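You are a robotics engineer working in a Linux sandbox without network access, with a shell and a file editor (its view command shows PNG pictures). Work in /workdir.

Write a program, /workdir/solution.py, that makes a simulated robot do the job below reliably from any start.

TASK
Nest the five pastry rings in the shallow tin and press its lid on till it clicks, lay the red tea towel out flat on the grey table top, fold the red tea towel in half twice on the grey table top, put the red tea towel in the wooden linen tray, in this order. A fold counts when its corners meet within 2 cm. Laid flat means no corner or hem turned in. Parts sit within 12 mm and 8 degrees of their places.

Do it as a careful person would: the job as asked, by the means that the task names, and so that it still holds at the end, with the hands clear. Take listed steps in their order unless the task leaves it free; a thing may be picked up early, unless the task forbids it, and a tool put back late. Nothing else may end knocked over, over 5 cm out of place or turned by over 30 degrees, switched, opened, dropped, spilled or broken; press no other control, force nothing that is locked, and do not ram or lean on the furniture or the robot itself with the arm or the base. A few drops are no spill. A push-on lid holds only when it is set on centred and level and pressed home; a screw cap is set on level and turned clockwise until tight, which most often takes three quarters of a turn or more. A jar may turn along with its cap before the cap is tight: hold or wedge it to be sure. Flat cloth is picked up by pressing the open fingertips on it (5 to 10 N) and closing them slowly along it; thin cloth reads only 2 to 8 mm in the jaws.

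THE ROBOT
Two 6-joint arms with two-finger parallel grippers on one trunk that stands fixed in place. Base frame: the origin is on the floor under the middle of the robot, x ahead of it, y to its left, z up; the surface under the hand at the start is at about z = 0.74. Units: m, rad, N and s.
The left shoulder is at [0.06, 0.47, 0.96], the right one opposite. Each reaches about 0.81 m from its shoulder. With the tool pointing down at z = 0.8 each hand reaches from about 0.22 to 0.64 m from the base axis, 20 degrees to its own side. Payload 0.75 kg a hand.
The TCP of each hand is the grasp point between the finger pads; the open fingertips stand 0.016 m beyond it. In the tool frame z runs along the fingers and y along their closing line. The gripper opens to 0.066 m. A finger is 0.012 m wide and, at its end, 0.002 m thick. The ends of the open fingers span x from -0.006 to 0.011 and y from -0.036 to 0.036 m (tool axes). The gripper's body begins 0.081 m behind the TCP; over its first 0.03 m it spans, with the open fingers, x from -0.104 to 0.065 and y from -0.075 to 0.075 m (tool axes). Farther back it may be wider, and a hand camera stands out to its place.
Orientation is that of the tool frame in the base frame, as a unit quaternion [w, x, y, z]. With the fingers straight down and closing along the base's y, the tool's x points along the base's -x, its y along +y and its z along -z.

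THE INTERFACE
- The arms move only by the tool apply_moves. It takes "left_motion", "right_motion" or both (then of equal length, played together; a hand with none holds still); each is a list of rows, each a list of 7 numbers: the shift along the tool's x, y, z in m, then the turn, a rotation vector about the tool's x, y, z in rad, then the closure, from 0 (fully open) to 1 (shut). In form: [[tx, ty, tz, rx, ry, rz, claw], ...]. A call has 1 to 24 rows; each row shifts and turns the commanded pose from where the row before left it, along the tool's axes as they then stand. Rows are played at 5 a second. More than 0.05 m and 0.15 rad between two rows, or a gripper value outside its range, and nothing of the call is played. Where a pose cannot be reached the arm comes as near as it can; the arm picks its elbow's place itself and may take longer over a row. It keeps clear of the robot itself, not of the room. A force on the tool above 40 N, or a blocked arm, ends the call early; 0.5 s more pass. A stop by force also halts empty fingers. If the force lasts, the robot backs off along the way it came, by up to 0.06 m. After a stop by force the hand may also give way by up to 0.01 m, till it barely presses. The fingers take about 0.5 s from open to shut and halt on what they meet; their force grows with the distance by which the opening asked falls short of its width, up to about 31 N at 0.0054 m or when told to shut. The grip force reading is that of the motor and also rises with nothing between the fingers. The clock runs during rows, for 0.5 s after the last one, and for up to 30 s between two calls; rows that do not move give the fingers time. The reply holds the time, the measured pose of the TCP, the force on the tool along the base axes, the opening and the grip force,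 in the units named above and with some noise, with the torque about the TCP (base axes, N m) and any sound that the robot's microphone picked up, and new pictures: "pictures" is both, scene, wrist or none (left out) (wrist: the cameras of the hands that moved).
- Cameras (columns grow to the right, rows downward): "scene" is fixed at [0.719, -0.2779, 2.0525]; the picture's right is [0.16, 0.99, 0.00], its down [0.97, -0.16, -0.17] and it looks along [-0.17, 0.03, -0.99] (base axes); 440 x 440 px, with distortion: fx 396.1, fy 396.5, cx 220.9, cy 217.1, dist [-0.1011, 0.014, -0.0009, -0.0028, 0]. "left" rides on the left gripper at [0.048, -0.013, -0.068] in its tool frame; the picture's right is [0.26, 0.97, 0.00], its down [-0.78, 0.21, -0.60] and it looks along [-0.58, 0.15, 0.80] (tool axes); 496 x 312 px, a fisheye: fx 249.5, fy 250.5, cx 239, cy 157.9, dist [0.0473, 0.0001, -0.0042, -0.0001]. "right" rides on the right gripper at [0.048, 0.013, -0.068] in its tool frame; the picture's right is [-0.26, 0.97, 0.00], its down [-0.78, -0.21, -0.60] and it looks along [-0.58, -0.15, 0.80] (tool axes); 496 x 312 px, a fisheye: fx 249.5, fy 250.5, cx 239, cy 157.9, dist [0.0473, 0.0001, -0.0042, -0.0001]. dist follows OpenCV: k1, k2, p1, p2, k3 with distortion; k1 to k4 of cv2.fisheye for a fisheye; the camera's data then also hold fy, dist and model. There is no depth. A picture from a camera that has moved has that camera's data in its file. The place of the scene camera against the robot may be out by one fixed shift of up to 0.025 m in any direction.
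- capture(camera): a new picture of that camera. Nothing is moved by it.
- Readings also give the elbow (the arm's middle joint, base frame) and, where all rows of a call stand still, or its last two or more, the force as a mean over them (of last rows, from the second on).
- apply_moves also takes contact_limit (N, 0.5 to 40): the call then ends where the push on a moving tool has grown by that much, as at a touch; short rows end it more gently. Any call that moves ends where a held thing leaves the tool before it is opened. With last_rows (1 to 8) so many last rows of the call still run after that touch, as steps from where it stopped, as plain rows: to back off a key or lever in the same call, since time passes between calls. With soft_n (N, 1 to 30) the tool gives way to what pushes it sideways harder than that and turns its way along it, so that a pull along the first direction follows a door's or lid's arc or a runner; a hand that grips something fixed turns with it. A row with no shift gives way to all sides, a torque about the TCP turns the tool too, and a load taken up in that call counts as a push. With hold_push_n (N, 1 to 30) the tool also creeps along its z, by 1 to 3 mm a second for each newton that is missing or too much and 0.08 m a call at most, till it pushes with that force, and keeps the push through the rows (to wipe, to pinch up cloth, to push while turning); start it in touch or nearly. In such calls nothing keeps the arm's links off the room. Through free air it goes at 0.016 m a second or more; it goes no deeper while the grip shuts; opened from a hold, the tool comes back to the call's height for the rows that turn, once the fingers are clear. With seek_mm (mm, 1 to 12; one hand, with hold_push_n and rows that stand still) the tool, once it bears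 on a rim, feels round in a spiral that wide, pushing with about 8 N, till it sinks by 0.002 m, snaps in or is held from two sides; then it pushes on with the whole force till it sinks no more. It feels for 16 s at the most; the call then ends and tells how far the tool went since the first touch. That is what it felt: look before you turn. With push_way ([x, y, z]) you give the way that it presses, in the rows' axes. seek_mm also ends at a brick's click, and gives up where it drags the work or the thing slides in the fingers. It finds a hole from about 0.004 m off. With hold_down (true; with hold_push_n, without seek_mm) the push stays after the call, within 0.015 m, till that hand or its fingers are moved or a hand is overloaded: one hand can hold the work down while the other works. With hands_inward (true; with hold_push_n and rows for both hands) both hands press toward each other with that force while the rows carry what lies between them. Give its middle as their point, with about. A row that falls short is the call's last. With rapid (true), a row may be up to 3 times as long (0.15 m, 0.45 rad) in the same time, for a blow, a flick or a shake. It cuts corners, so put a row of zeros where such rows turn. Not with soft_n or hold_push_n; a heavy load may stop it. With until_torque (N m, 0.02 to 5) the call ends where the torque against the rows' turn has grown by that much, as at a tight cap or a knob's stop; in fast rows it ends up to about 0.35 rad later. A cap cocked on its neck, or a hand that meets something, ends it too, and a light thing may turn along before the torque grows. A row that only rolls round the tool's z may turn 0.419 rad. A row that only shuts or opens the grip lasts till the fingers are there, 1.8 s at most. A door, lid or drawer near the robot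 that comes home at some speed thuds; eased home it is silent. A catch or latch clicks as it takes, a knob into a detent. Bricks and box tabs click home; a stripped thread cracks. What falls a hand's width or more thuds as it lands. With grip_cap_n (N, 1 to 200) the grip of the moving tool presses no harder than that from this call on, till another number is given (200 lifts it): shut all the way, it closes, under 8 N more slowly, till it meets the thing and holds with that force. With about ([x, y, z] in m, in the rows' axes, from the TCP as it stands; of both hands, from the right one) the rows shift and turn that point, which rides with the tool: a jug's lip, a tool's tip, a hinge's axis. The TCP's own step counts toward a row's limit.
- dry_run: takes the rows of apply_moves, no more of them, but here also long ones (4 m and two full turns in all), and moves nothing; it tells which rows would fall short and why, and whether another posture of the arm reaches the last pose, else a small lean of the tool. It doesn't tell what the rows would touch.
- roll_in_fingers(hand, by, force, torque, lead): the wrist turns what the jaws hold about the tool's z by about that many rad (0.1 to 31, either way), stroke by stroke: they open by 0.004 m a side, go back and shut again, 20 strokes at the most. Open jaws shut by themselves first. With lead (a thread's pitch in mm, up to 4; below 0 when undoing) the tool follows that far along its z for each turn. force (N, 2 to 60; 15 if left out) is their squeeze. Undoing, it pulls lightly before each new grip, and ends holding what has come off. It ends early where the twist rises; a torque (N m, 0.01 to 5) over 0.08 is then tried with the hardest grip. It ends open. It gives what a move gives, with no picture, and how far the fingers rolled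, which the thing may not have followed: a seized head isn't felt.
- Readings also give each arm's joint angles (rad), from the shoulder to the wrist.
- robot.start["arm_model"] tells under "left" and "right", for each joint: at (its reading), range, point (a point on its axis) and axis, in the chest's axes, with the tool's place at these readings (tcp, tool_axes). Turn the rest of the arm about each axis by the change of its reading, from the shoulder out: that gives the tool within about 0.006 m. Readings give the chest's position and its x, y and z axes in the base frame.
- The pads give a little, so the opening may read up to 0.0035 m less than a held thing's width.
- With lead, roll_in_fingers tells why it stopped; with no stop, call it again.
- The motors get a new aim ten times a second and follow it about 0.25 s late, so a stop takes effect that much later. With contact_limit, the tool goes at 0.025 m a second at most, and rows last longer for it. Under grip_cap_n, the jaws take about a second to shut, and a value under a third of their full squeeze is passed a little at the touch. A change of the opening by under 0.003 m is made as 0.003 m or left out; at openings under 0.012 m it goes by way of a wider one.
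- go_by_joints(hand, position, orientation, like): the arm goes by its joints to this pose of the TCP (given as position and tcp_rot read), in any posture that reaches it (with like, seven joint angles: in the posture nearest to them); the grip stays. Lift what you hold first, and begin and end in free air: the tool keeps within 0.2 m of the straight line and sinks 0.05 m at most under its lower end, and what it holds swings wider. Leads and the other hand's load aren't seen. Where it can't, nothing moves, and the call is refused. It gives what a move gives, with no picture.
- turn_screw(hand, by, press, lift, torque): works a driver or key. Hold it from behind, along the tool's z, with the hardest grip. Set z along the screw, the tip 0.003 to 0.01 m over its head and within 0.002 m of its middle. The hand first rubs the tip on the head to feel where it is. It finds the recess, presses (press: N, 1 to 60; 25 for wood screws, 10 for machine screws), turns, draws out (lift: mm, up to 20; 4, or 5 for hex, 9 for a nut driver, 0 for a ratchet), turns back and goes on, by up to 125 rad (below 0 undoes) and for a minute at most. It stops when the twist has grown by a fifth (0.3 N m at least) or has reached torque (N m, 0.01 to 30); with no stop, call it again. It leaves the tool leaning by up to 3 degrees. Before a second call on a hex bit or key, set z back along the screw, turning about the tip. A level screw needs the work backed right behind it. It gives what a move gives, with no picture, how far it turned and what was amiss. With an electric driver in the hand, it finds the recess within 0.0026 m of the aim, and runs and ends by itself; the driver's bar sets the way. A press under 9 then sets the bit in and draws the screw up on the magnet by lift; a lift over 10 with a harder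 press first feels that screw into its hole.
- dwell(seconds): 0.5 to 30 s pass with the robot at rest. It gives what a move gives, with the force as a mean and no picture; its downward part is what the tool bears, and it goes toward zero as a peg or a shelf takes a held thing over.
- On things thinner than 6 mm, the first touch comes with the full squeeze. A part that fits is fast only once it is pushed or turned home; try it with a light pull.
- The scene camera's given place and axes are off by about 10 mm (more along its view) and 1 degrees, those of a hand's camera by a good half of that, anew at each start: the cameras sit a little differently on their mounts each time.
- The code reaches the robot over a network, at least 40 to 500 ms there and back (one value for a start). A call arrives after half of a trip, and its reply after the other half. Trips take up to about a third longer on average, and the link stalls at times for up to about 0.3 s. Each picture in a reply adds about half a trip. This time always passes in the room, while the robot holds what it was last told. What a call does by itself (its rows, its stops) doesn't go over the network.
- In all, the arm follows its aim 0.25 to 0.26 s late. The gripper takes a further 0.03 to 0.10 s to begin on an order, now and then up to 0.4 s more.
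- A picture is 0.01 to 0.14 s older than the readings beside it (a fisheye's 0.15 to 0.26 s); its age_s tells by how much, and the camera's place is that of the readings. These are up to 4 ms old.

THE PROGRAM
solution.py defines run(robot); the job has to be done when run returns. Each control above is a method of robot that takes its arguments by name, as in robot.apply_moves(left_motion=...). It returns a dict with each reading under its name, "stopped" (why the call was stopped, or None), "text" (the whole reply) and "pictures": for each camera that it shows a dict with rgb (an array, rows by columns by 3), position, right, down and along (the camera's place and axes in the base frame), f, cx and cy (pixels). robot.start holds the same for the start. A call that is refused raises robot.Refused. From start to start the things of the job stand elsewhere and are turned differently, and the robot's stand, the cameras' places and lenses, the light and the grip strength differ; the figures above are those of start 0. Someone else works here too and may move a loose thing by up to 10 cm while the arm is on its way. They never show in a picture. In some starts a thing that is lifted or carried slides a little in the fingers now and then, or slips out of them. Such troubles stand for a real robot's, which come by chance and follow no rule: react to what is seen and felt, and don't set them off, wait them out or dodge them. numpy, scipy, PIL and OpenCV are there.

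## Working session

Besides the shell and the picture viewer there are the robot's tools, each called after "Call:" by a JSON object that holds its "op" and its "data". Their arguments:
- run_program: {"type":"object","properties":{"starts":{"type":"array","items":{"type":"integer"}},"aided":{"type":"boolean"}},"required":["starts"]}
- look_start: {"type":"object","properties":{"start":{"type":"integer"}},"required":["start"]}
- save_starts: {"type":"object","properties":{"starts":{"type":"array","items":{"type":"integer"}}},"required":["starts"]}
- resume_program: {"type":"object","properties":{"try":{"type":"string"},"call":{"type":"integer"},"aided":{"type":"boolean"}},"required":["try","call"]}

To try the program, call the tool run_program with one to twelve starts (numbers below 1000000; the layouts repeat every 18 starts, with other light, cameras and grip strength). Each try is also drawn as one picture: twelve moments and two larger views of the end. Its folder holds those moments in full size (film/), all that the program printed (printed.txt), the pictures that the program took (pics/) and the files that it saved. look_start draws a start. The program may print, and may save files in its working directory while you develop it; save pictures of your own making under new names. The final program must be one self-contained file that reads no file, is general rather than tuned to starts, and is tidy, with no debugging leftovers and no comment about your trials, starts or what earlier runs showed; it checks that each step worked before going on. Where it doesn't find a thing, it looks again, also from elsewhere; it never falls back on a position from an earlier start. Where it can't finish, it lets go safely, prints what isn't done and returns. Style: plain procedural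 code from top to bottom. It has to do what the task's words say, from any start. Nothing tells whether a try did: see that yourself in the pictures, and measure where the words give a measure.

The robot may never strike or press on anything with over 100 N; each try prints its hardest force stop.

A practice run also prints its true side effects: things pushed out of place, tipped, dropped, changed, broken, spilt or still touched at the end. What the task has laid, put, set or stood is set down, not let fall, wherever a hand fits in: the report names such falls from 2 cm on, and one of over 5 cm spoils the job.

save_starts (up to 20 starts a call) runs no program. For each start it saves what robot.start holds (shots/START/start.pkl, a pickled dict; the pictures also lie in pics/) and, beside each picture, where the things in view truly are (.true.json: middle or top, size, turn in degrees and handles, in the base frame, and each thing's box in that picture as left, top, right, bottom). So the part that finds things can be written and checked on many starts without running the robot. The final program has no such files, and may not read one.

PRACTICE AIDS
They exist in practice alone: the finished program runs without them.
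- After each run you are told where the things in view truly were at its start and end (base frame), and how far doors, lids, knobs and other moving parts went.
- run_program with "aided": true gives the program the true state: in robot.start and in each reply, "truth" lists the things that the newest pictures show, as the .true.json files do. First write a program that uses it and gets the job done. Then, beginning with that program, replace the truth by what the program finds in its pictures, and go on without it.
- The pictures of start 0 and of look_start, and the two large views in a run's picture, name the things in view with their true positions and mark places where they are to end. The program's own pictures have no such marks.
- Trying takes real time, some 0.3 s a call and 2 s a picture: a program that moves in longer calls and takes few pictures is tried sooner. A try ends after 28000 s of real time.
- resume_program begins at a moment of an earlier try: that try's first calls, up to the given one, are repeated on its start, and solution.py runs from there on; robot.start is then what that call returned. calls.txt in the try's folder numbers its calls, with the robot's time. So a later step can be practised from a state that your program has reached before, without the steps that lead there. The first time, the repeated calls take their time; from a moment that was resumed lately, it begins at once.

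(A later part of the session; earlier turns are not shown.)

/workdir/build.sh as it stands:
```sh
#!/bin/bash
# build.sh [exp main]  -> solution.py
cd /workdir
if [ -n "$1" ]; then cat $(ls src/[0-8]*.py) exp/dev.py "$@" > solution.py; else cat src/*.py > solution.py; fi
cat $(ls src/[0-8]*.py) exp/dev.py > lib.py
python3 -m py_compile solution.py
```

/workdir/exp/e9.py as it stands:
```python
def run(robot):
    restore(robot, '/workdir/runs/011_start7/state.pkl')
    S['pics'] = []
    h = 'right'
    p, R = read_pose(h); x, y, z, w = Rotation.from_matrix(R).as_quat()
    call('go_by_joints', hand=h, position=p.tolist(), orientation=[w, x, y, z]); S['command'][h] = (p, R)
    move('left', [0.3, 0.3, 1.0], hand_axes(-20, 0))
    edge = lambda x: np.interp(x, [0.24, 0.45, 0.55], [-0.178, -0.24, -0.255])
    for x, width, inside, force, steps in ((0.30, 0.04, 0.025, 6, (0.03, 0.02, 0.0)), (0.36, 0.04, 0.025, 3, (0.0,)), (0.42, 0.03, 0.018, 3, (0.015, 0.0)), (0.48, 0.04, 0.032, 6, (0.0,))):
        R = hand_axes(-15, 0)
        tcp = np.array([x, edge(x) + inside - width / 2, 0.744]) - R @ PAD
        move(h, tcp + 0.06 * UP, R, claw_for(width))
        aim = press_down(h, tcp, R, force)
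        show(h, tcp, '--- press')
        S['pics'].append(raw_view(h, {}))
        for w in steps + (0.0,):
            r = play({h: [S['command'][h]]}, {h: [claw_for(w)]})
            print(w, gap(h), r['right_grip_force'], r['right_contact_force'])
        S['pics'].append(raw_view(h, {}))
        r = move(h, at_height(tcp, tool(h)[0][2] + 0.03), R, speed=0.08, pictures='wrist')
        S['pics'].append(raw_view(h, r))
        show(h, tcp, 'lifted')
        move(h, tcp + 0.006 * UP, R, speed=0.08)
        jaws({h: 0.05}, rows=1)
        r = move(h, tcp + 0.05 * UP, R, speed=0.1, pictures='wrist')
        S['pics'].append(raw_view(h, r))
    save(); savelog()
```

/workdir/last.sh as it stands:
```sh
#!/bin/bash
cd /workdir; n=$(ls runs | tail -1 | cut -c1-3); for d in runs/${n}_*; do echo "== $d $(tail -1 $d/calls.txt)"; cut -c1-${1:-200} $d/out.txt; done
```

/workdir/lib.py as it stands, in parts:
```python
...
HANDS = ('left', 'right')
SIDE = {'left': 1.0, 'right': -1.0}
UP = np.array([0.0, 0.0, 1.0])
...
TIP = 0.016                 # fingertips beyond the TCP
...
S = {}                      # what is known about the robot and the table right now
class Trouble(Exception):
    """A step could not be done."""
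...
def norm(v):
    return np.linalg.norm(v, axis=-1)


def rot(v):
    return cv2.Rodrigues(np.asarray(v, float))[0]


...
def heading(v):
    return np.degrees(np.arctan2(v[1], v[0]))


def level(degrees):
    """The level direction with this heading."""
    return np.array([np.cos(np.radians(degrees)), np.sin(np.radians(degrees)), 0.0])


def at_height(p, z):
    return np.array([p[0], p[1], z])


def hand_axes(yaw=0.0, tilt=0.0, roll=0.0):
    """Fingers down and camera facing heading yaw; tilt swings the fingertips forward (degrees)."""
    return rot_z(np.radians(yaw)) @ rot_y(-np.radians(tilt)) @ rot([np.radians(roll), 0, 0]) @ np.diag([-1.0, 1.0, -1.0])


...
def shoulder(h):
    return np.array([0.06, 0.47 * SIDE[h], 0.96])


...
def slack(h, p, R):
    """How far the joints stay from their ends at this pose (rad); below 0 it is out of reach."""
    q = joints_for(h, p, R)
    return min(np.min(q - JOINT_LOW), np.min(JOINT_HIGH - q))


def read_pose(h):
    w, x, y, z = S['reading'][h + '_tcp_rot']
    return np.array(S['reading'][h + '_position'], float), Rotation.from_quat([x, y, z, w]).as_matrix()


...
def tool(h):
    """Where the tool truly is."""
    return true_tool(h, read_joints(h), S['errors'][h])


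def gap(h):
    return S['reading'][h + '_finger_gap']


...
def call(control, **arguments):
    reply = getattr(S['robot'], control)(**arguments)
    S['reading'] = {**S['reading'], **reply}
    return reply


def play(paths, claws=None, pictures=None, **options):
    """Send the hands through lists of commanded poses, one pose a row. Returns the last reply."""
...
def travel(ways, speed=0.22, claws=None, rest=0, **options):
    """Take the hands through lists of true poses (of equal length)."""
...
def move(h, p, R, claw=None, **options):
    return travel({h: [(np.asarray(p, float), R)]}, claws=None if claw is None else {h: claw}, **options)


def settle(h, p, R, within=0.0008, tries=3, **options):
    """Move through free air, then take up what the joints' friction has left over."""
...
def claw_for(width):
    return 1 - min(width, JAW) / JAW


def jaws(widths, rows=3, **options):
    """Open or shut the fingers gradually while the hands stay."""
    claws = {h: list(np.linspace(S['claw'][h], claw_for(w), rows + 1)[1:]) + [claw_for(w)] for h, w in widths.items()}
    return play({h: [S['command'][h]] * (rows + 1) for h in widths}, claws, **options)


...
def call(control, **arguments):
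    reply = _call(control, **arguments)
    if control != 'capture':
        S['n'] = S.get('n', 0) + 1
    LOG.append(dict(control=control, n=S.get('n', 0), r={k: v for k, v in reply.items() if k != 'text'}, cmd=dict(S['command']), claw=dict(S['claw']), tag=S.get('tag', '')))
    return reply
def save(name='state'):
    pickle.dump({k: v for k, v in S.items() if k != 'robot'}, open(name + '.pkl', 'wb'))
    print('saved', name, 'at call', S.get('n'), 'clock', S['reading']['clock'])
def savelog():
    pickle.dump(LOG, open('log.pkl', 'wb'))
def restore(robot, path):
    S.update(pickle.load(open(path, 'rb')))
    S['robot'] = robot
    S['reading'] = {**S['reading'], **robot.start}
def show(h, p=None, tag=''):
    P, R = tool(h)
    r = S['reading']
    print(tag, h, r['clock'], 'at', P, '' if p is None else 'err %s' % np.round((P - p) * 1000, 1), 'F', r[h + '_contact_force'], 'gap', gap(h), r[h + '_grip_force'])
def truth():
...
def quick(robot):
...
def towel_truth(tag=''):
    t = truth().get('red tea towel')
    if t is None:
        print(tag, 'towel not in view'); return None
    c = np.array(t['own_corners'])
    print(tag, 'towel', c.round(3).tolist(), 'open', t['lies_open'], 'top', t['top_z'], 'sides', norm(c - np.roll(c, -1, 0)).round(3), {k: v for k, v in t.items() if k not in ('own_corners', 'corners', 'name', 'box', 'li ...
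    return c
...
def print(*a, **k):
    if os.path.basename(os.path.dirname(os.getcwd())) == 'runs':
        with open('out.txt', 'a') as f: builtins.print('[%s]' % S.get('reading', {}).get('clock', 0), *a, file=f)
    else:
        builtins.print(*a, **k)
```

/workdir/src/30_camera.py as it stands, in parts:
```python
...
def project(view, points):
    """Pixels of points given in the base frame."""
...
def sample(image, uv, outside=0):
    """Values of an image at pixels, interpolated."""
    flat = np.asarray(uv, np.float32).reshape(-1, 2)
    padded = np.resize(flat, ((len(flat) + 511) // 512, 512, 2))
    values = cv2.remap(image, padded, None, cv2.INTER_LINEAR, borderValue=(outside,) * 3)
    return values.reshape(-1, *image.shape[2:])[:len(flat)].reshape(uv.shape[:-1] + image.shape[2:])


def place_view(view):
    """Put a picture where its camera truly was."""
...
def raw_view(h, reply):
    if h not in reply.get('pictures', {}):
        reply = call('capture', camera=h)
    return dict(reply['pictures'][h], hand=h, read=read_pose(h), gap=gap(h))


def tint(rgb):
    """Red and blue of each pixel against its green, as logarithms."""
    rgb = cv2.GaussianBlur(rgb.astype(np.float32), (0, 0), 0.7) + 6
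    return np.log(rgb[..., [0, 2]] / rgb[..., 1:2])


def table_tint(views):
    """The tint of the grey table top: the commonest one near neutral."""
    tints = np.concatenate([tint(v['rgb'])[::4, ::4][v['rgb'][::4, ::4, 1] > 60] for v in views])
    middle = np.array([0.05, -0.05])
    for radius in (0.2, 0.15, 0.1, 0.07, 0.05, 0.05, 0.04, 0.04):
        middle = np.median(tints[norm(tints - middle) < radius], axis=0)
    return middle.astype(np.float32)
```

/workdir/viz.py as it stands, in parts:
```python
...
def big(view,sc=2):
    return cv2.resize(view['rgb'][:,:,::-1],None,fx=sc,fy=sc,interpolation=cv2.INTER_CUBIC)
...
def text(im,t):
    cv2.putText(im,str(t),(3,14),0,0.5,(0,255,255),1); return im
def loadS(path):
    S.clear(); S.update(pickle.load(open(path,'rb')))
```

View /workdir/v/a.png

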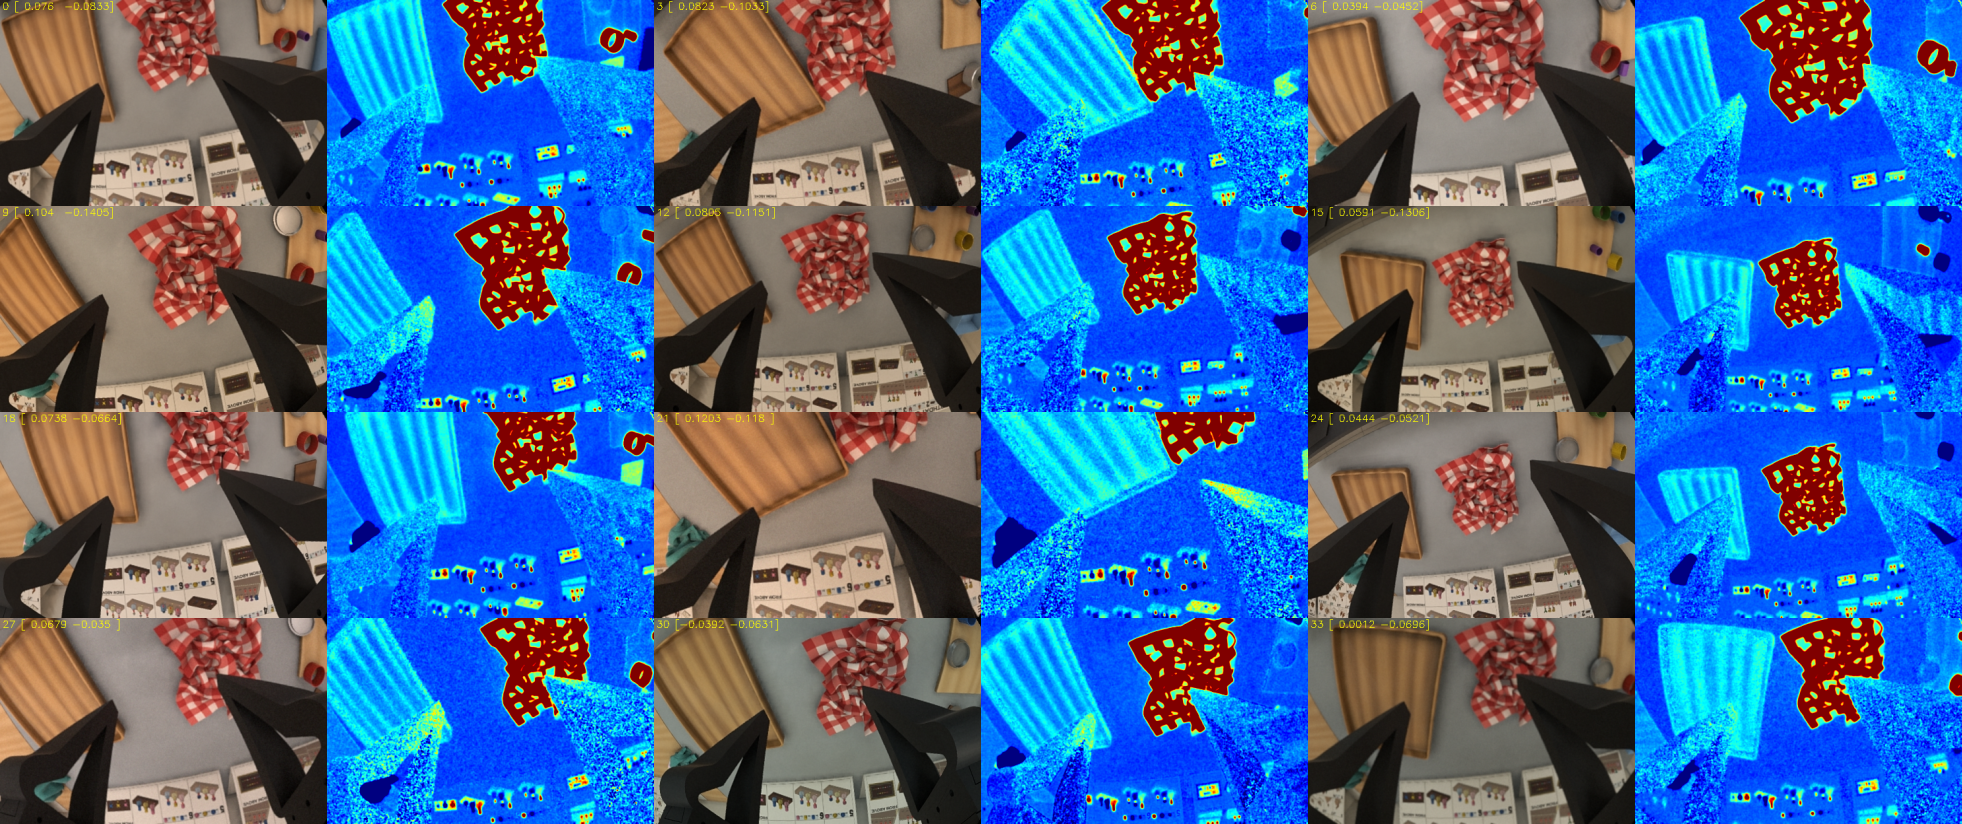

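```bash
cd /workdir && cat > exp/cloth1.py <<'E'
PAD = np.array([0.0035, 0, TIP])
def resync(h):
    p, R = S['command'][h]
    x, y, z, w = Rotation.from_matrix(R).as_quat()
    call('go_by_joints', hand=h, position=p.tolist(), orientation=[w, x, y, z])
    S['adrift'].discard(h)
def look(h, reply={}):
    v = place_view(raw_view(h, reply))
    S.setdefault('pics', []).append(v)
    return v
def disc(radius):
    return cv2.getStructuringElement(cv2.MORPH_ELLIPSE, (2 * radius + 1,) * 2)
def chart(view, low, high, z, step=0.001):
    x, y = np.meshgrid(np.arange(low[0], high[0], step), np.arange(low[1], high[1], step), indexing='ij')
    P = np.stack([x, y, 0 * x + z], -1)
    uv = project(view, P)
    h = view['hand']
    seen = sample(1 - cv2.dilate(S['fingers'][h], disc(3)).astype(np.float32), uv) > 0.99
    t = sample(tint(view['rgb']) - S['grey'][h], uv)
    green = sample(view['rgb'][:, :, 1], uv)
    redness = cv2.GaussianBlur(t[..., 0] + 0.6 * t[..., 1], (0, 0), 0.0008 / step)
    red = cv2.morphologyEx(((redness > 0.33) & seen & (t[..., 1] > -0.45)).astype(np.uint8), cv2.MORPH_OPEN, disc(1))
    near = cv2.dilate(red, disc(int(0.022 / step))) > 0
    grey = near & seen & (np.abs(redness) < 0.04)
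    bright = 1.08 * np.median(green[grey]) if grey.any() else 0
    pale = near & seen & (redness > 0.05) & (t[..., 1] > -0.17) & (green > bright)
    cloth = cv2.morphologyEx(((red > 0) | pale).astype(np.uint8), cv2.MORPH_CLOSE, disc(int(0.004 / step)))
    cloth = cv2.morphologyEx(ndimage.binary_fill_holes(cloth).astype(np.uint8), cv2.MORPH_OPEN, disc(int(0.002 / step)))
    return dict(low=np.array(low[:2]), step=step, z=z, cloth=cloth, seen=seen, red=red, rgb=sample(view['rgb'], uv))
def at(ch, field, points):
    return sample(field, ((points[..., :2] - ch['low']) / ch['step'])[..., ::-1])
def find_corner(ch, guess, inward, radius=0.05, span=50):
    field = cv2.GaussianBlur(np.where(ch['seen'], ch['cloth'], 0.5).astype(np.float32), (0, 0), 0.0015 / ch['step'])
    s = np.arange(0.004, 0.05, 0.003)[:, None]
    def score(c, a, b):
        total = 0
        for angle, side in ((a, 90), (b, -90)):
            line = c[..., None, :] + s * level(angle)[:2]; n = level(angle + side)[:2]
            total = total + (at(ch, field, line + 0.003 * n) + at(ch, field, line + 0.012 * n) - at(ch, field, line - 0.003 * n) - at(ch, field, line - 0.012 * n)).mean(-1) / 4
        return total
    g = np.arange(-radius, radius, 0.003)
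    places = np.stack(np.meshgrid(g, g), -1).reshape(-1, 2) + guess[:2]
    angles = inward + np.arange(-span, span + 1, 8)
    table = np.array([score(places, a - 45, a + 45) for a in angles])
    i, j = np.unravel_index(table.argmax(), table.shape)
    from scipy.optimize import minimize
    x0 = np.r_[places[j] * 1000, angles[i] - 45, angles[i] + 45]
    fit = minimize(lambda x: -score(x[:2] / 1000, x[2], x[3]) + 2e-4 * (x[3] - x[2] - 90) ** 2, x0, method='Nelder-Mead', options=dict(initial_simplex=np.r_[[x0], x0 + 3 * np.eye(4)], xatol=0.1, fatol=1e-3))
    return np.r_[fit.x[:2] / 1000, ch['z']], fit.x[2], fit.x[3], -fit.fun
def draw_chart(ch, corners=()):
    im = ch['rgb'][:, :, ::-1].copy()
    im[(ch['cloth'] - cv2.erode(ch['cloth'], disc(1))) > 0] = (0, 255, 0)
    for c, a, b, sc in corners:
        for an in (a, b):
            cv2.line(im, *[tuple((((q[:2] - ch['low']) / ch['step'])[::-1]).round().astype(int).tolist()) for q in (c, c + 0.05 * level(an))], (255, 255, 0), 1)
    im = np.ascontiguousarray(im[::-1, ::-1])
    if corners: cv2.putText(im, ' '.join('%.2f' % c[3] for c in corners), (3, 14), 0, 0.5, (0, 255, 255), 1)
    S.setdefault('charts', []).append(im)
    return im
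def press_down(h, p, R, force):
    give = 0.0002 + 0.003 * norm((p - shoulder(h))[:2]) ** 2
    aim = p + 0.002 * UP
    for _ in range(8):
        move(h, aim, R, speed=0.07)
        missing = force + 3.5 - S['reading'][h + '_contact_force'][2]
        if missing < 1.5: break
        aim = aim - UP * min(missing * give, 0.008)
    return aim
def work_jaws(h, claws, **kw):
    p, R = S['command'][h]
    return play({h: [(p + 0.001 * ((len(claws) - 1 - k) % 2) * UP, R) for k in range(len(claws))]}, {h: claws}, **kw)
def shut_on_cloth(h, width):
    work_jaws(h, [claw_for(w) for w in np.linspace(width, 0.012, 4)[1:]] + [1, 1, 1])
    for _ in range(3):
        print('shut', gap(h), S['reading'][h + '_grip_force'])
        if S['reading'][h + '_grip_force'] > 14 and gap(h) < 0.008: break
        work_jaws(h, [claw_for(max(0.0035, gap(h) + 0.0005))] * 2)
        work_jaws(h, [1, 1])
def pinch(h, p, R, width=0.044, force=5):
    tcp = p - R @ PAD
    settle(h, tcp + 0.02 * UP, R, claw=claw_for(width), within=0.002, tries=2)
    press_down(h, tcp, R, force)
    show(h, tcp, 'press'); look(h)
    S['table'] = (tool(h)[0] + tool(h)[1] @ PAD)[2] - 0.002
    shut_on_cloth(h, width)
    r = move(h, at_height(tcp, tool(h)[0][2] + 0.02), R, speed=0.08, pictures='wrist'); look(h, r)
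    show(h, tcp, 'lifted')
    return gap(h) > 0.001
def see_corner(h, guess, yaw, inward, lean=0):
    R = hand_axes(yaw, lean)
    r = move(h, at_height(guess, S['table'] + 0.1) + 0.02 * level(inward) - 0.1 * np.tan(np.radians(lean)) * level(yaw), R, claw=0, rest=1, pictures='wrist')
    ch = chart(look(h, r), guess - 0.11, guess + 0.11, S['table'] + 0.002)
    corner = find_corner(ch, guess, inward)
    draw_chart(ch, [corner]); print('corner', corner)
    return corner
def pinch_corner(h, guess, yaw, inward, lean=0, along_edge=0.012, inset=0.003, width=0.044):
    c, a, b, score = see_corner(h, guess, yaw, inward, lean)
    if (inward - yaw + 180) % 360 - 180 < 0: a, b = b, a
    return pinch(h, c + along_edge * level(a) + (inset + width / 2) * level(b), hand_axes(a, lean), width)
def holding_axes(h, tips, edge, ahead, want=(10, 0)):
    best = None
    for lean in range(0, 61, 5):
        base = hand_axes(heading(edge), lean)
        for pitch in range(-30, 111, 5):
            R = rot(np.cross(ahead, UP) * np.radians(pitch)) @ base
            cost = -4000 * min(slack(h, tips - R @ PAD, R) - 0.05, 0) + 0.02 * (lean - want[0]) ** 2 + 0.005 * (pitch - want[1]) ** 2
            if best is None or cost < best[0]: best = (cost, R, lean, pitch)
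    return best[1:]
def carry(way, speed=0.2, **kw):
    # way: list of (middle, half spacing, heading of 'ahead')
    poses = {h: [] for h in HANDS}
    for middle, half, ahead in way:
        for h in HANDS:
            out = level(ahead + 90 * SIDE[h]); tips = np.array(middle) + half * out
            R, lean, pitch = holding_axes(h, tips, -out, level(ahead))
            poses[h].append((tips - R @ PAD, R))
            if h == 'left': print('  way', np.round(middle, 3), lean, pitch, slack(h, *poses[h][-1]).round(2))
    r = travel(poses, speed=speed, **kw)
    print('carried', [(tool(h)[0] - poses[h][-1][0]).round(3) for h in HANDS], [gap(h) for h in HANDS])
    return r
def topdown(views, z=0.742, px=0.001):
    x, y = np.meshgrid(np.arange(0.76, 0.14, -px), np.arange(0.14, -0.38, -px), indexing='ij')
    P = np.stack([x, y, 0 * x + z], -1)
    best = np.zeros(x.shape); out = np.zeros(x.shape + (3,), np.uint8)
    for v in views:
        uv = project(v, P)
        free = sample(1 - cv2.dilate(S['fingers'][v['hand']], np.ones((9, 9), np.uint8)), uv)
        d = P - v['place']; w = free * (-d[..., 2]) / norm(d) ** 3
        m = w > best; out[m] = sample(v['rgb'], uv)[m]; best = np.maximum(best, w)
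    return out
def overview(name):
    vs = []
    for h in list(S['adrift']): resync(h)
    move('left', [0.3, 0.25, 1.05], hand_axes(-30, 0), claw=0)
    for Rr in ((0.27, -0.14, 1.08, 0, -25), (0.48, -0.14, 1.04, 0, -10)):
        r = move('right', Rr[:3], hand_axes(*Rr[3:]), claw=0, rest=1, pictures='wrist')
        vs.append(place_view(raw_view('right', r)))
    S.setdefault('tops', []).append(np.ascontiguousarray(topdown(vs, S['table'] + 0.002)[:, :, ::-1]))
    S[name] = vs
def let_go(back=0.0):
    jaws({h: 0.05 for h in HANDS}, rows=1)
    travel({h: [(tool(h)[0] + 0.08 * UP, tool(h)[1])] for h in HANDS}, speed=0.12)
def fresh():
    S['pics'] = []; S['charts'] = []; S['tops'] = []
E
cat > exp/e11.py <<'E'
def run(robot):
    quick(robot); fresh()
    S['grey'] = {h: table_tint([v for v in S['views'] if v['hand'] == h]) for h in HANDS}
    S['table'] = 0.742
    c = towel_truth('start')
    pinch_corner('right', c[1], 100, 60)
    p, R = tool('right')
    move('right', p + [-0.07, -0.04, 0.01], R, speed=0.1)
    c = towel_truth()
    pinch_corner('left', c[0], -80, -45, lean=10)
    towel_truth()
    y = c[0][1] - 0.07; z = S['table']
    carry([((0.32, y, z + 0.1), 0.12, 0), ((0.36, y, z + 0.3), 0.135, 0), ((0.45, y, z + 0.46), 0.14, 0)], rest=4, pictures='both')
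    towel_truth()
    save(); savelog()
E
cat > pics.py <<'E'
from viz import *
import sys,glob
n=sorted(glob.glob('runs/*'))[-1][:8]
rows=[]
for d in sorted(glob.glob(n+'*')) if len(sys.argv)<3 else sys.argv[2:]:
    loadS(d+'/state.pkl')
    for k in sys.argv[1]:
        if k=='p': ims=[text(cv2.resize(v['rgb'][0:240,90:410,::-1],None,fx=0.7,fy=0.7,interpolation=cv2.INTER_AREA),f"{k} {v['hand'][0]} gap {v['gap']*1000:.1f}") for k,v in enumerate(S['pics'])]
        if k=='P': ims=[text(big(v,1),f"{k} {v['hand'][0]} gap {v['gap']*1000:.1f}") for k,v in enumerate(S['pics'])]
        if k=='c': ims=S['charts']
        if k=='t': ims=[cv2.resize(i,None,fx=.75,fy=.75,interpolation=cv2.INTER_AREA) for i in S['tops']]
        rows+=ims
W=1800; x=y=hh=0; M=np.zeros((5000,W,3),np.uint8); mx=0
for i in rows:
    if x+i.shape[1]>W: x=0;y+=hh;hh=0
    M[y:y+i.shape[0],x:x+i.shape[1]]=i; x+=i.shape[1]; hh=max(hh,i.shape[0]); mx=max(mx,x)
cv2.imwrite('v/a.png',M[:y+hh,:mx])
E
./build.sh exp/cloth1.py exp/e11.py
```

```text
(no output)
```

Call:
{"op": "run_program", "data": {"starts": [7], "aided": true}}

```text
start 7: the program ran to its end; ended at 47 s after 24 calls; force stops 0; side effects: none; picture: runs/014_start7/film.png
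truly, at the start (base frame, m): shallow tin middle [0.401, 0.094, 0.759], turned -3.0 degrees; purple pastry ring middle [0.465, 0.269, 0.767], turned 14.0 degrees; blue pastry ring middle [0.29, 0.167, 0.767], turned -96.0 degrees; green pastry ring middle [0.25, 0.262, 0.767], turned -18.0 degrees; yellow pastry ring middle [0.323, 0.269, 0.767], turned -131.0 degrees; red pastry ring middle [0.487, 0.156, 0.767], turned 73.0 degrees; deep tin lid middle [0.595, 0.187, 0.775], turned 37.0 degrees; red tea towel middle [0.437, -0.121, 0.757], its own corners [[0.315, -0.047, 0.77], [0.35, -0.241, 0.741], [0.578, -0.209, 0.755], [0.561, -0.054, 0.741]], 25% lying open; grey table top top [0.598, -0.123, 0.74], turned -90.0 degrees; linen tray top [0.422, -0.475, 0.746], turned -81.0 degrees; pastry board middle [0.378, 0.187, 0.746], turned -90.0 degrees; wooden coaster middle [0.614, 0.172, 0.744], turned -68.0 degrees; wooden linen tray middle [0.422, -0.475, 0.757], turned -81.0 degrees; blue washing tub middle [0.632, 0.391, 0.772], turned -90.0 degrees
truly, at the end (base frame, m): shallow tin middle [0.401, 0.094, 0.759], turned -3.0 degrees; purple pastry ring middle [0.465, 0.269, 0.767], turned 14.0 degrees; blue pastry ring middle [0.29, 0.167, 0.767], turned -96.0 degrees; green pastry ring middle [0.25, 0.262, 0.767], turned -18.0 degrees; yellow pastry ring middle [0.323, 0.269, 0.767], turned -131.0 degrees; red pastry ring middle [0.487, 0.156, 0.767], turned 73.0 degrees; deep tin lid middle [0.595, 0.187, 0.775], turned 37.0 degrees; red tea towel middle [0.43, -0.122, 0.755], its own corners [[0.269, -0.043, 0.747], [0.32, -0.244, 0.741], [0.579, -0.21, 0.754], [0.561, -0.054, 0.741]], 30% lying open; grey table top top [0.598, -0.123, 0.74],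 turned -90.0 degrees; linen tray top [0.422, -0.475, 0.746], turned -81.0 degrees
```

```bash
cd /workdir && ./last.sh; python3 pics.py cp
```

```text
== runs/014_start7 24 46.5 s capture
[0.0] start towel [[0.315, -0.047, 0.77], [0.35, -0.241, 0.741], [0.578, -0.209, 0.755], [0.561, -0.054, 0.741]] open 0.25 top 0.796 sides [0.199 0.231 0.157 0.248] {}
[5.1] corner (array([ 0.3558, -0.2374,  0.744 ]), np.float64(26.270623621916048), np.float64(108.13789146616483), np.float64(0.9283033321045246))
[13.6] press right 13.6 at [ 0.3766 -0.2088  0.7618] err [3.1 2.8 1.8] F [1.3, 1.9, 10.0] gap 0.0437 0.1
[16.3] shut 0.0 17.9
[18.2] lifted right 18.2 at [ 0.3713 -0.2127  0.7845] err [-2.1 -1.1 24.5] F [5.1, 2.1, -4.3] gap 0.0 19.5
[20.7]  towel [[0.304, -0.039, 0.748], [0.319, -0.243, 0.742], [0.579, -0.209, 0.755], [0.561, -0.054, 0.741]] open 0.28 top 0.796 sides [0.205 0.263 0.157 0.258] {}
[25.6] corner (array([ 0.3043, -0.0377,  0.7458]), np.float64(-96.6129202248495), np.float64(-6.158877993006645), np.float64(0.9049539721485291))
[34.5] press left 34.5 at [ 0.3302 -0.056   0.7647] err [ 2.5 -3.1  2.6] F [0.8, -1.8, 7.4] gap 0.0439 0.1
[37.2] shut 0.0 17.7
[39.3] lifted left 39.3 at [ 0.3281 -0.0505  0.7846] err [ 0.3  2.4 22.4] F [6.5, -12.3, -4.6] gap 0.0 17.4
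[39.3]  towel [[0.269, -0.043, 0.747], [0.32, -0.244, 0.741], [0.579, -0.21, 0.754], [0.561, -0.054, 0.741]] open 0.3 top 0.796 sides [0.207 0.262 0.158 0.292] {}
[39.3]   way [ 0.32  -0.109  0.846] 10 0 0.58
[39.3]   way [ 0.36  -0.109  1.046] 10 0 0.4
[39.3]   way [ 0.45  -0.109  1.206] 20 40 0.06
[45.5] carried [array([0.001, 0.001, 0.001]), array([-0.   , -0.001, -0.001])] [0.0, 0.0]
[45.5]  towel [[0.269, -0.043, 0.747], [0.32, -0.244, 0.741], [0.579, -0.21, 0.754], [0.561, -0.054, 0.741]] open 0.3 top 0.796 sides [0.207 0.262 0.158 0.292] {}
[45.5] saved state at call 18 clock 45.5
```

View /workdir/v/a.png

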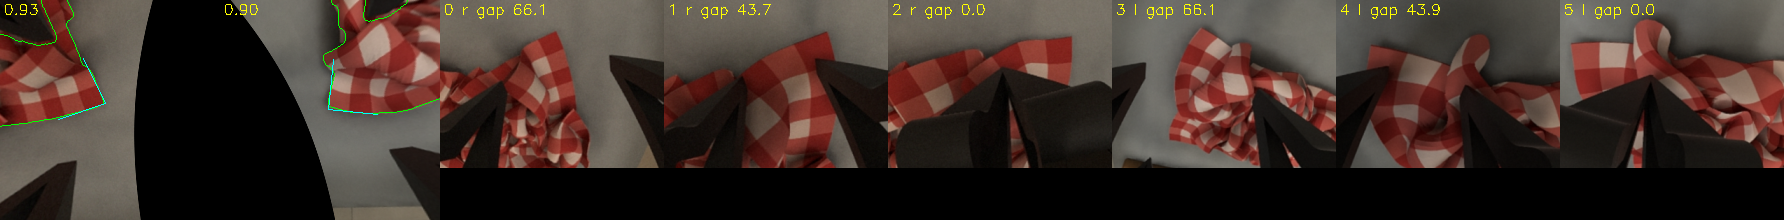

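```bash
cd /workdir && cat > exp/e12.py <<'E'
def run(robot):
    restore(robot, '/workdir/runs/011_start7/state.pkl'); fresh()
    S['grey'] = {h: table_tint([v for v in S['views'] if v['hand'] == h]) for h in HANDS}
    S['table'] = 0.743
    h = 'right'
    S['command'][h] = read_pose(h); resync(h)
    move('left', [0.3, 0.3, 1.0], hand_axes(-20, 0))
    trials = [(0.044, 5, 0, 0.004, 4), (0.064, 5, 0, 0.004, 4), (0.044, 10, 0, 0.004, 4), (0.044, 5, 2, 0.004, 4), (0.044, 5, -2, 0.004, 4), (0.044, 5, 0, 0.004, 12),
              (0.064, 10, 0, 0.004, 12), (0.064, 5, 2, 0.004, 4), (0.064, 5, -2, 0.004, 4), (0.034, 8, 0, 0.004, 6), (0.034, 8, 2, 0.004, 6), (0.054, 8, 1, 0.004, 6)]
    for k, (width, force, roll, inset, steps) in enumerate(trials):
        x = (0.30, 0.42, 0.36, 0.48)[k % 4]
        guess = np.array([x, np.interp(x, [0.24, 0.45, 0.55], [-0.178, -0.24, -0.255]), 0.745])
        r = move(h, guess + [0, 0.02, 0.08], hand_axes(-10, 0), claw=0, pictures='wrist')
        ch = chart(place_view(raw_view(h, r)), guess - [0.02, 0.06, 0], guess + [0.02, 0.06, 0], S['table'] + 0.002)
        ys = ch['cloth'].argmax(1) * ch['step'] + ch['low'][1]
        m, y = np.polyfit((np.arange(len(ys)) - len(ys) / 2) * ch['step'], ys, 1)
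        yaw = np.degrees(np.arctan(m))
        R = hand_axes(yaw, 0, roll)
        tcp = np.array([x, y, S['table'] + 0.002]) + (inset + width / 2) * level(yaw + 90) - R @ PAD
        move(h, tcp + 0.012 * UP, R, claw=claw_for(width), speed=0.12)
        press_down(h, tcp, R, force)
        P, Rm = tool(h)
        info = 'inset %.1f  outer-inner dz %.2f mm z %.4f F %s T %s' % (((P + Rm @ PAD - [x, y, 0]) @ level(yaw + 90) - width / 2) * 1000, -Rm[2, 1] * width * 1000, P[2], S['reading'][h + '_contact_force'][2], S['reading'][h + '_ft_torque'])
        work_jaws(h, [claw_for(w) for w in np.linspace(width, 0.012, steps)[1:]] + [1, 1, 1])
        g = gap(h), S['reading'][h + '_grip_force']
        r = move(h, tcp + 0.02 * UP, R, speed=0.1, pictures='wrist'); look(h, r)
        print(k, trials[k], info, g, 'lifted', gap(h))
        move(h, tcp + 0.005 * UP, R, speed=0.1)
        work_jaws(h, [0.1, 0.1])
        if S['adrift']:
            move(h, tcp + 0.05 * UP, R); resync(h)
    save(); savelog()
E
./build.sh exp/cloth1.py exp/e12.py
```

```text
(no output)
```

Call:
{"op": "resume_program", "data": {"try": "011_start7", "call": 29}}

```text
start 7: the program ran to its end; ended at 284 s after 114 calls; force stops 0; side effects: none; picture: runs/015_start7/film.png
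truly, at the start (base frame, m): shallow tin middle [0.401, 0.094, 0.759], turned -3.0 degrees; purple pastry ring middle [0.465, 0.269, 0.767], turned 14.0 degrees; blue pastry ring middle [0.29, 0.167, 0.767], turned -96.0 degrees; green pastry ring middle [0.25, 0.262, 0.767], turned -18.0 degrees; yellow pastry ring middle [0.323, 0.269, 0.767], turned -131.0 degrees; red pastry ring middle [0.487, 0.156, 0.767], turned 73.0 degrees; deep tin lid middle [0.595, 0.187, 0.775], turned 37.0 degrees; red tea towel middle [0.437, -0.121, 0.757], its own corners [[0.315, -0.047, 0.77], [0.35, -0.241, 0.741], [0.578, -0.209, 0.755], [0.561, -0.054, 0.741]], 25% lying open; grey table top top [0.598, -0.123, 0.74], turned -90.0 degrees; linen tray top [0.422, -0.475, 0.746], turned -81.0 degrees; pastry board middle [0.378, 0.187, 0.746], turned -90.0 degrees; wooden coaster middle [0.614, 0.172, 0.744], turned -68.0 degrees; wooden linen tray middle [0.422, -0.475, 0.757], turned -81.0 degrees; blue washing tub middle [0.632, 0.391, 0.772], turned -90.0 degrees
truly, at the end (base frame, m): shallow tin middle [0.401, 0.094, 0.759], turned -3.0 degrees; purple pastry ring middle [0.465, 0.269, 0.767], turned 14.0 degrees; blue pastry ring middle [0.29, 0.167, 0.767], turned -96.0 degrees; green pastry ring middle [0.25, 0.262, 0.767], turned -18.0 degrees; yellow pastry ring middle [0.323, 0.269, 0.767], turned -131.0 degrees; red pastry ring middle [0.487, 0.156, 0.767], turned 73.0 degrees; deep tin lid middle [0.595, 0.187, 0.775], turned 37.0 degrees; red tea towel middle [0.482, -0.141, 0.746], its own corners [[0.571, -0.007, 0.744], [0.583, -0.333, 0.743], [0.219, -0.25, 0.741], [0.35, 0.037, 0.76]], 71% lying open; grey table top top [0.598, -0.123, 0.74], turned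 -90.0 degrees; linen tray top [0.422, -0.475, 0.746], turned -81.0 degrees; wooden linen tray middle [0.422, -0.475, 0.757], turned -81.0 degrees; pastry board middle [0.378, 0.187, 0.746], turned -90.0 degrees; blue washing tub middle [0.632, 0.391, 0.772], turned -90.0 degrees; wooden coaster middle [0.614, 0.172, 0.744], turned -68.0 degrees; icing leaflet middle [0.887, -0.353, 0.873], turned -90.0 degrees
```

```bash
cd /workdir; ./last.sh; python3 pics.py p
```

```text
== runs/015_start7 143 283.3 s go_by_joints
[86.8] 0 (0.044, 5, 0, 0.004, 4) inset 3.3  outer-inner dz 0.18 mm z 0.7603 F 9.9 T [0.12, 0.01, -0.05] (0.0058, 3.6) lifted 0.002
[103.7] 1 (0.064, 5, 0, 0.004, 4) inset 4.2  outer-inner dz 0.10 mm z 0.7610 F 10.5 T [-0.01, 0.12, 0.15] (0.0025, 10.0) lifted 0.0025
[120.6] 2 (0.044, 10, 0, 0.004, 4) inset 3.9  outer-inner dz -0.07 mm z 0.7605 F 12.6 T [0.22, 0.09, 0.02] (0.005, 6.2) lifted 0.0022
[136.6] 3 (0.044, 5, 2, 0.004, 4) inset 2.7  outer-inner dz -1.53 mm z 0.7623 F 11.3 T [-0.23, 0.18, -0.12] (0.0, 13.1) lifted 0.0
[152.8] 4 (0.044, 5, -2, 0.004, 4) inset 3.9  outer-inner dz 1.41 mm z 0.7612 F 9.0 T [0.08, 0.02, -0.05] (0.0, 20.5) lifted 0.0
[170.0] 5 (0.044, 5, 0, 0.004, 12) inset 2.8  outer-inner dz 0.15 mm z 0.7609 F 10.9 T [-0.02, 0.05, 0.14] (0.0023, 25.5) lifted 0.0023
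[189.7] 6 (0.064, 10, 0, 0.004, 12) inset 5.5  outer-inner dz -0.19 mm z 0.7606 F 15.2 T [0.07, 0.07, -0.15] (0.0027, 24.7) lifted 0.0025
[206.1] 7 (0.064, 5, 2, 0.004, 4) inset 2.1  outer-inner dz -1.89 mm z 0.7621 F 12.6 T [-0.4, 0.23, -0.24] (0.0032, 3.8) lifted 0.0029
[223.7] 8 (0.064, 5, -2, 0.004, 4) inset 4.2  outer-inner dz 2.10 mm z 0.7609 F 9.0 T [0.29, -0.07, -0.02] (0.0027, 6.2) lifted 0.0025
[240.0] 9 (0.034, 8, 0, 0.004, 6) inset 2.2  outer-inner dz 0.30 mm z 0.7610 F 10.2 T [0.05, 0.15, 0.07] (0.0029, 5.7) lifted 0.0027
[260.1] 10 (0.034, 8, 2, 0.004, 6) inset 5.7  outer-inner dz -1.54 mm z 0.7614 F 27.8 T [-0.45, 0.17, -0.01] (0.0, 19.5) lifted 0.0
[276.7] 11 (0.054, 8, 1, 0.004, 6) inset 3.5  outer-inner dz -0.92 mm z 0.7617 F 11.3 T [-0.22, -0.07, -0.21] (0.0023, 21.6) lifted 0.0023
[283.3] saved state at call 135 clock 283.3
```

View /workdir/v/a.png

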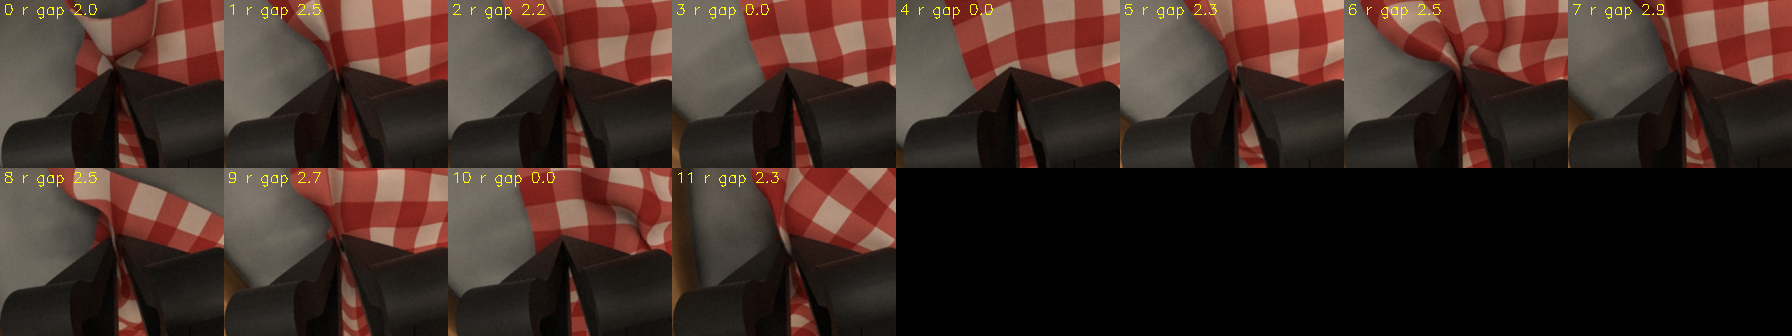

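```bash
cd /workdir
python3 - <<'E'
s=open('/workdir/exp/cloth1.py').read()
s=s.replace('''def pinch_corner(h, guess, yaw, inward, lean=0, along_edge=0.012, inset=0.003, width=0.044):
    c, a, b, score = see_corner(h, guess, yaw, inward, lean)
    if (inward - yaw + 180) % 360 - 180 < 0: a, b = b, a
    return pinch(h, c + along_edge * level(a) + (inset + width / 2) * level(b), hand_axes(a, lean), width)
''','''def pinch_corner(h, guess, yaw, inward, lean=0, along_edge=0.012, inset=0.004, width=0.054):
    for attempt in range(3):
        guess, a, b, score = see_corner(h, guess, yaw, inward, lean)
        if (inward - yaw + 180) % 360 - 180 < 0: a, b = b, a
        if pinch(h, guess + along_edge * level(a) + (inset + width / 2) * level(b), hand_axes(a, lean), width, 8):
            return True
        if h in S['adrift']: resync(h)
    raise Trouble('no pinch')
''')
s=s.replace("np.linspace(width, 0.012, 4)[1:]] + [1, 1, 1])\n    for _","np.linspace(width, 0.012, 9)[1:]] + [1, 1, 1])\n    for _")
open('/workdir/exp/cloth1.py','w').write(s)
s=open('/workdir/exp/e11.py').read()
s=s.replace("    save(); savelog()","""    save('held')
    y = -0.12
    carry([((0.66, y, z + 0.46), 0.142, 0)], rest=8, speed=0.12, pictures='both')
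    towel_truth()
    carry([((0.65, y, z + 0.42), 0.142, 0), ((0.5, y, z + 0.28), 0.142, 0), ((0.35, y, z + 0.12), 0.142, 0), ((0.245, y, z + 0.02), 0.142, 0), ((0.24, y, z + 0.005), 0.142, 0)], speed=0.15, pictures='wrist')
    towel_truth()
    let_go()
    towel_truth()
    overview('top')
    save(); savelog()""")
s=s.replace("    move('right', p + [-0.07, -0.04, 0.01], R, speed=0.1)","    move('right', p + [-0.07, -0.04, 0.0], R, speed=0.1)")
open('/workdir/exp/e11.py','w').write(s)
E
./build.sh exp/cloth1.py exp/e11.py
```

```text
(no output)
```

Call:
{"op": "run_program", "data": {"starts": [7], "aided": true}}

```text
start 7: the program ran to its end; ended at 87 s after 40 calls; force stops 0; side effects: none; picture: runs/016_start7/film.png
truly, at the start (base frame, m): shallow tin middle [0.401, 0.094, 0.759], turned -3.0 degrees; purple pastry ring middle [0.465, 0.269, 0.767], turned 14.0 degrees; blue pastry ring middle [0.29, 0.167, 0.767], turned -96.0 degrees; green pastry ring middle [0.25, 0.262, 0.767], turned -18.0 degrees; yellow pastry ring middle [0.323, 0.269, 0.767], turned -131.0 degrees; red pastry ring middle [0.487, 0.156, 0.767], turned 73.0 degrees; deep tin lid middle [0.595, 0.187, 0.775], turned 37.0 degrees; red tea towel middle [0.437, -0.121, 0.757], its own corners [[0.315, -0.047, 0.77], [0.35, -0.241, 0.741], [0.578, -0.209, 0.755], [0.561, -0.054, 0.741]], 25% lying open; grey table top top [0.598, -0.123, 0.74], turned -90.0 degrees; linen tray top [0.422, -0.475, 0.746], turned -81.0 degrees; pastry board middle [0.378, 0.187, 0.746], turned -90.0 degrees; wooden coaster middle [0.614, 0.172, 0.744], turned -68.0 degrees; wooden linen tray middle [0.422, -0.475, 0.757], turned -81.0 degrees; blue washing tub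 middle [0.632, 0.391, 0.772], turned -90.0 degrees
truly, at the end (base frame, m): shallow tin middle [0.401, 0.094, 0.759], turned -3.0 degrees; purple pastry ring middle [0.465, 0.269, 0.767], turned 14.0 degrees; blue pastry ring middle [0.29, 0.167, 0.767], turned -96.0 degrees; green pastry ring middle [0.25, 0.262, 0.767], turned -18.0 degrees; yellow pastry ring middle [0.323, 0.269, 0.767], turned -131.0 degrees; red pastry ring middle [0.487, 0.156, 0.767], turned 73.0 degrees; deep tin lid middle [0.595, 0.187, 0.775], turned 37.0 degrees; red tea towel middle [0.406, -0.089, 0.745], its own corners [[0.316, 0.051, 0.741], [0.254, -0.258, 0.741], [0.674, -0.203, 0.744], [0.531, 0.085, 0.745]], 71% lying open; grey table top top [0.598, -0.123, 0.74], turned -90.0 degrees; linen tray top [0.422, -0.475, 0.746], turned -81.0 degrees; pastry board middle [0.378, 0.187, 0.746], turned -90.0 degrees; wooden linen tray middle [0.422, -0.475, 0.757], turned -81.0 degrees; wooden coaster middle [0.614, 0.172, 0.744], turned -68.0 degrees
```

```bash
cd /workdir && ./last.sh; python3 pics.py cpt
```

```text
== runs/016_start7 40 87.0 s apply_moves
[0.0] start towel [[0.315, -0.047, 0.77], [0.35, -0.241, 0.741], [0.578, -0.209, 0.755], [0.561, -0.054, 0.741]] open 0.25 top 0.796 sides [0.199 0.231 0.157 0.248] {}
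[5.0] corner (array([ 0.3558, -0.2373,  0.744 ]), np.float64(25.92395320464403), np.float64(108.0743117558105), np.float64(0.9288871341715086))
[11.8] press right 11.8 at [ 0.3808 -0.2073  0.7621] err [2.  1.8 2.1] F [-3.6, -2.0, 11.6] gap 0.0536 0.0
[15.7] shut 0.0031 6.5
[18.4] shut 0.0023 25.6
[20.5] lifted right 20.5 at [ 0.3771 -0.2087  0.7864] err [-1.7  0.3 26.4] F [6.8, 5.9, -4.2] gap 0.0023 25.1
[23.0]  towel [[0.307, -0.025, 0.747], [0.285, -0.27, 0.742], [0.58, -0.21, 0.754], [0.561, -0.054, 0.741]] open 0.32 top 0.796 sides [0.246 0.301 0.158 0.256] {}
[27.9] corner (array([ 0.3076, -0.0224,  0.7461]), np.float64(-111.48241578253777), np.float64(-21.647216602553378), np.float64(0.8993337672041065))
[37.6] press left 37.6 at [ 0.3344 -0.0486  0.7626] err [ 2.7 -2.9  0.2] F [-0.6, 2.8, 10.4] gap 0.0538 0.0
[41.6] shut 0.0068 12.7
[44.7] shut 0.0038 24.9
[46.8] lifted left 46.8 at [ 0.3329 -0.0432  0.7825] err [ 1.1  2.5 20.1] F [7.9, -10.5, -6.0] gap 0.0034 24.0
[46.8]  towel [[0.26, -0.018, 0.741], [0.288, -0.272, 0.741], [0.581, -0.21, 0.753], [0.561, -0.054, 0.741]] open 0.36 top 0.796 sides [0.256 0.3   0.158 0.303] {}
[46.8]   way [ 0.32  -0.095  0.844] 10 0 0.61
[46.8]   way [ 0.36  -0.095  1.044] 10 0 0.52
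[46.8]   way [ 0.45  -0.095  1.204] 20 40 0.33
[53.3] carried [array([0.001, 0.002, 0.004]), array([-0.001,  0.   ,  0.   ])] [0.0032, 0.0022]
[53.3]  towel [[0.448, 0.067, 1.117], [0.441, -0.245, 1.163], [0.464, -0.174, 0.763], [0.398, 0.09, 0.849]] open 0.11 top 1.217 sides [0.315 0.407 0.285 0.274] {}
[53.3] saved held at call 21 clock 53.3
[53.3]   way [ 0.66  -0.12   1.204] 25 85 0.19
[59.4] carried [array([ 0.001, -0.002, -0.004]), array([ 0.002,  0.   , -0.   ])] [0.0032, 0.0023]
[59.4]  towel [[0.663, 0.038, 1.112], [0.681, -0.274, 1.168], [0.697, -0.215, 0.766], [0.629, 0.054, 0.84]] open 0.12 top 1.21 sides [0.317 0.407 0.287 0.275] {}
[59.4]   way [ 0.65  -0.12   1.164] 20 75 0.13
[59.4]   way [ 0.5   -0.12   1.024] 15 20 0.2
[59.4]   way [ 0.35  -0.12   0.864] 10 0 0.57
[59.4]   way [ 0.245 -0.12   0.764] 10 0 0.43
[59.4]   way [ 0.24  -0.12   0.749] 10 0 0.39
[67.9] a move fell short: out of reach
[67.9] carried [array([0.005, 0.001, 0.008]), array([ 0.003, -0.   ,  0.005])] [0.0029, 0.0022]
[67.9]  towel [[0.311, 0.051, 0.741], [0.254, -0.255, 0.745], [0.674, -0.203, 0.744], [0.531, 0.085, 0.745]] open 0.7 top 0.777 sides [0.311 0.423 0.322 0.223] {}
[73.2]  towel [[0.316, 0.051, 0.741], [0.254, -0.258, 0.741], [0.674, -0.203, 0.744], [0.531, 0.085, 0.745]] open 0.71 top 0.775 sides [0.315 0.424 0.322 0.218] {}
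[87.0] saved state at call 31 clock 87.0
```

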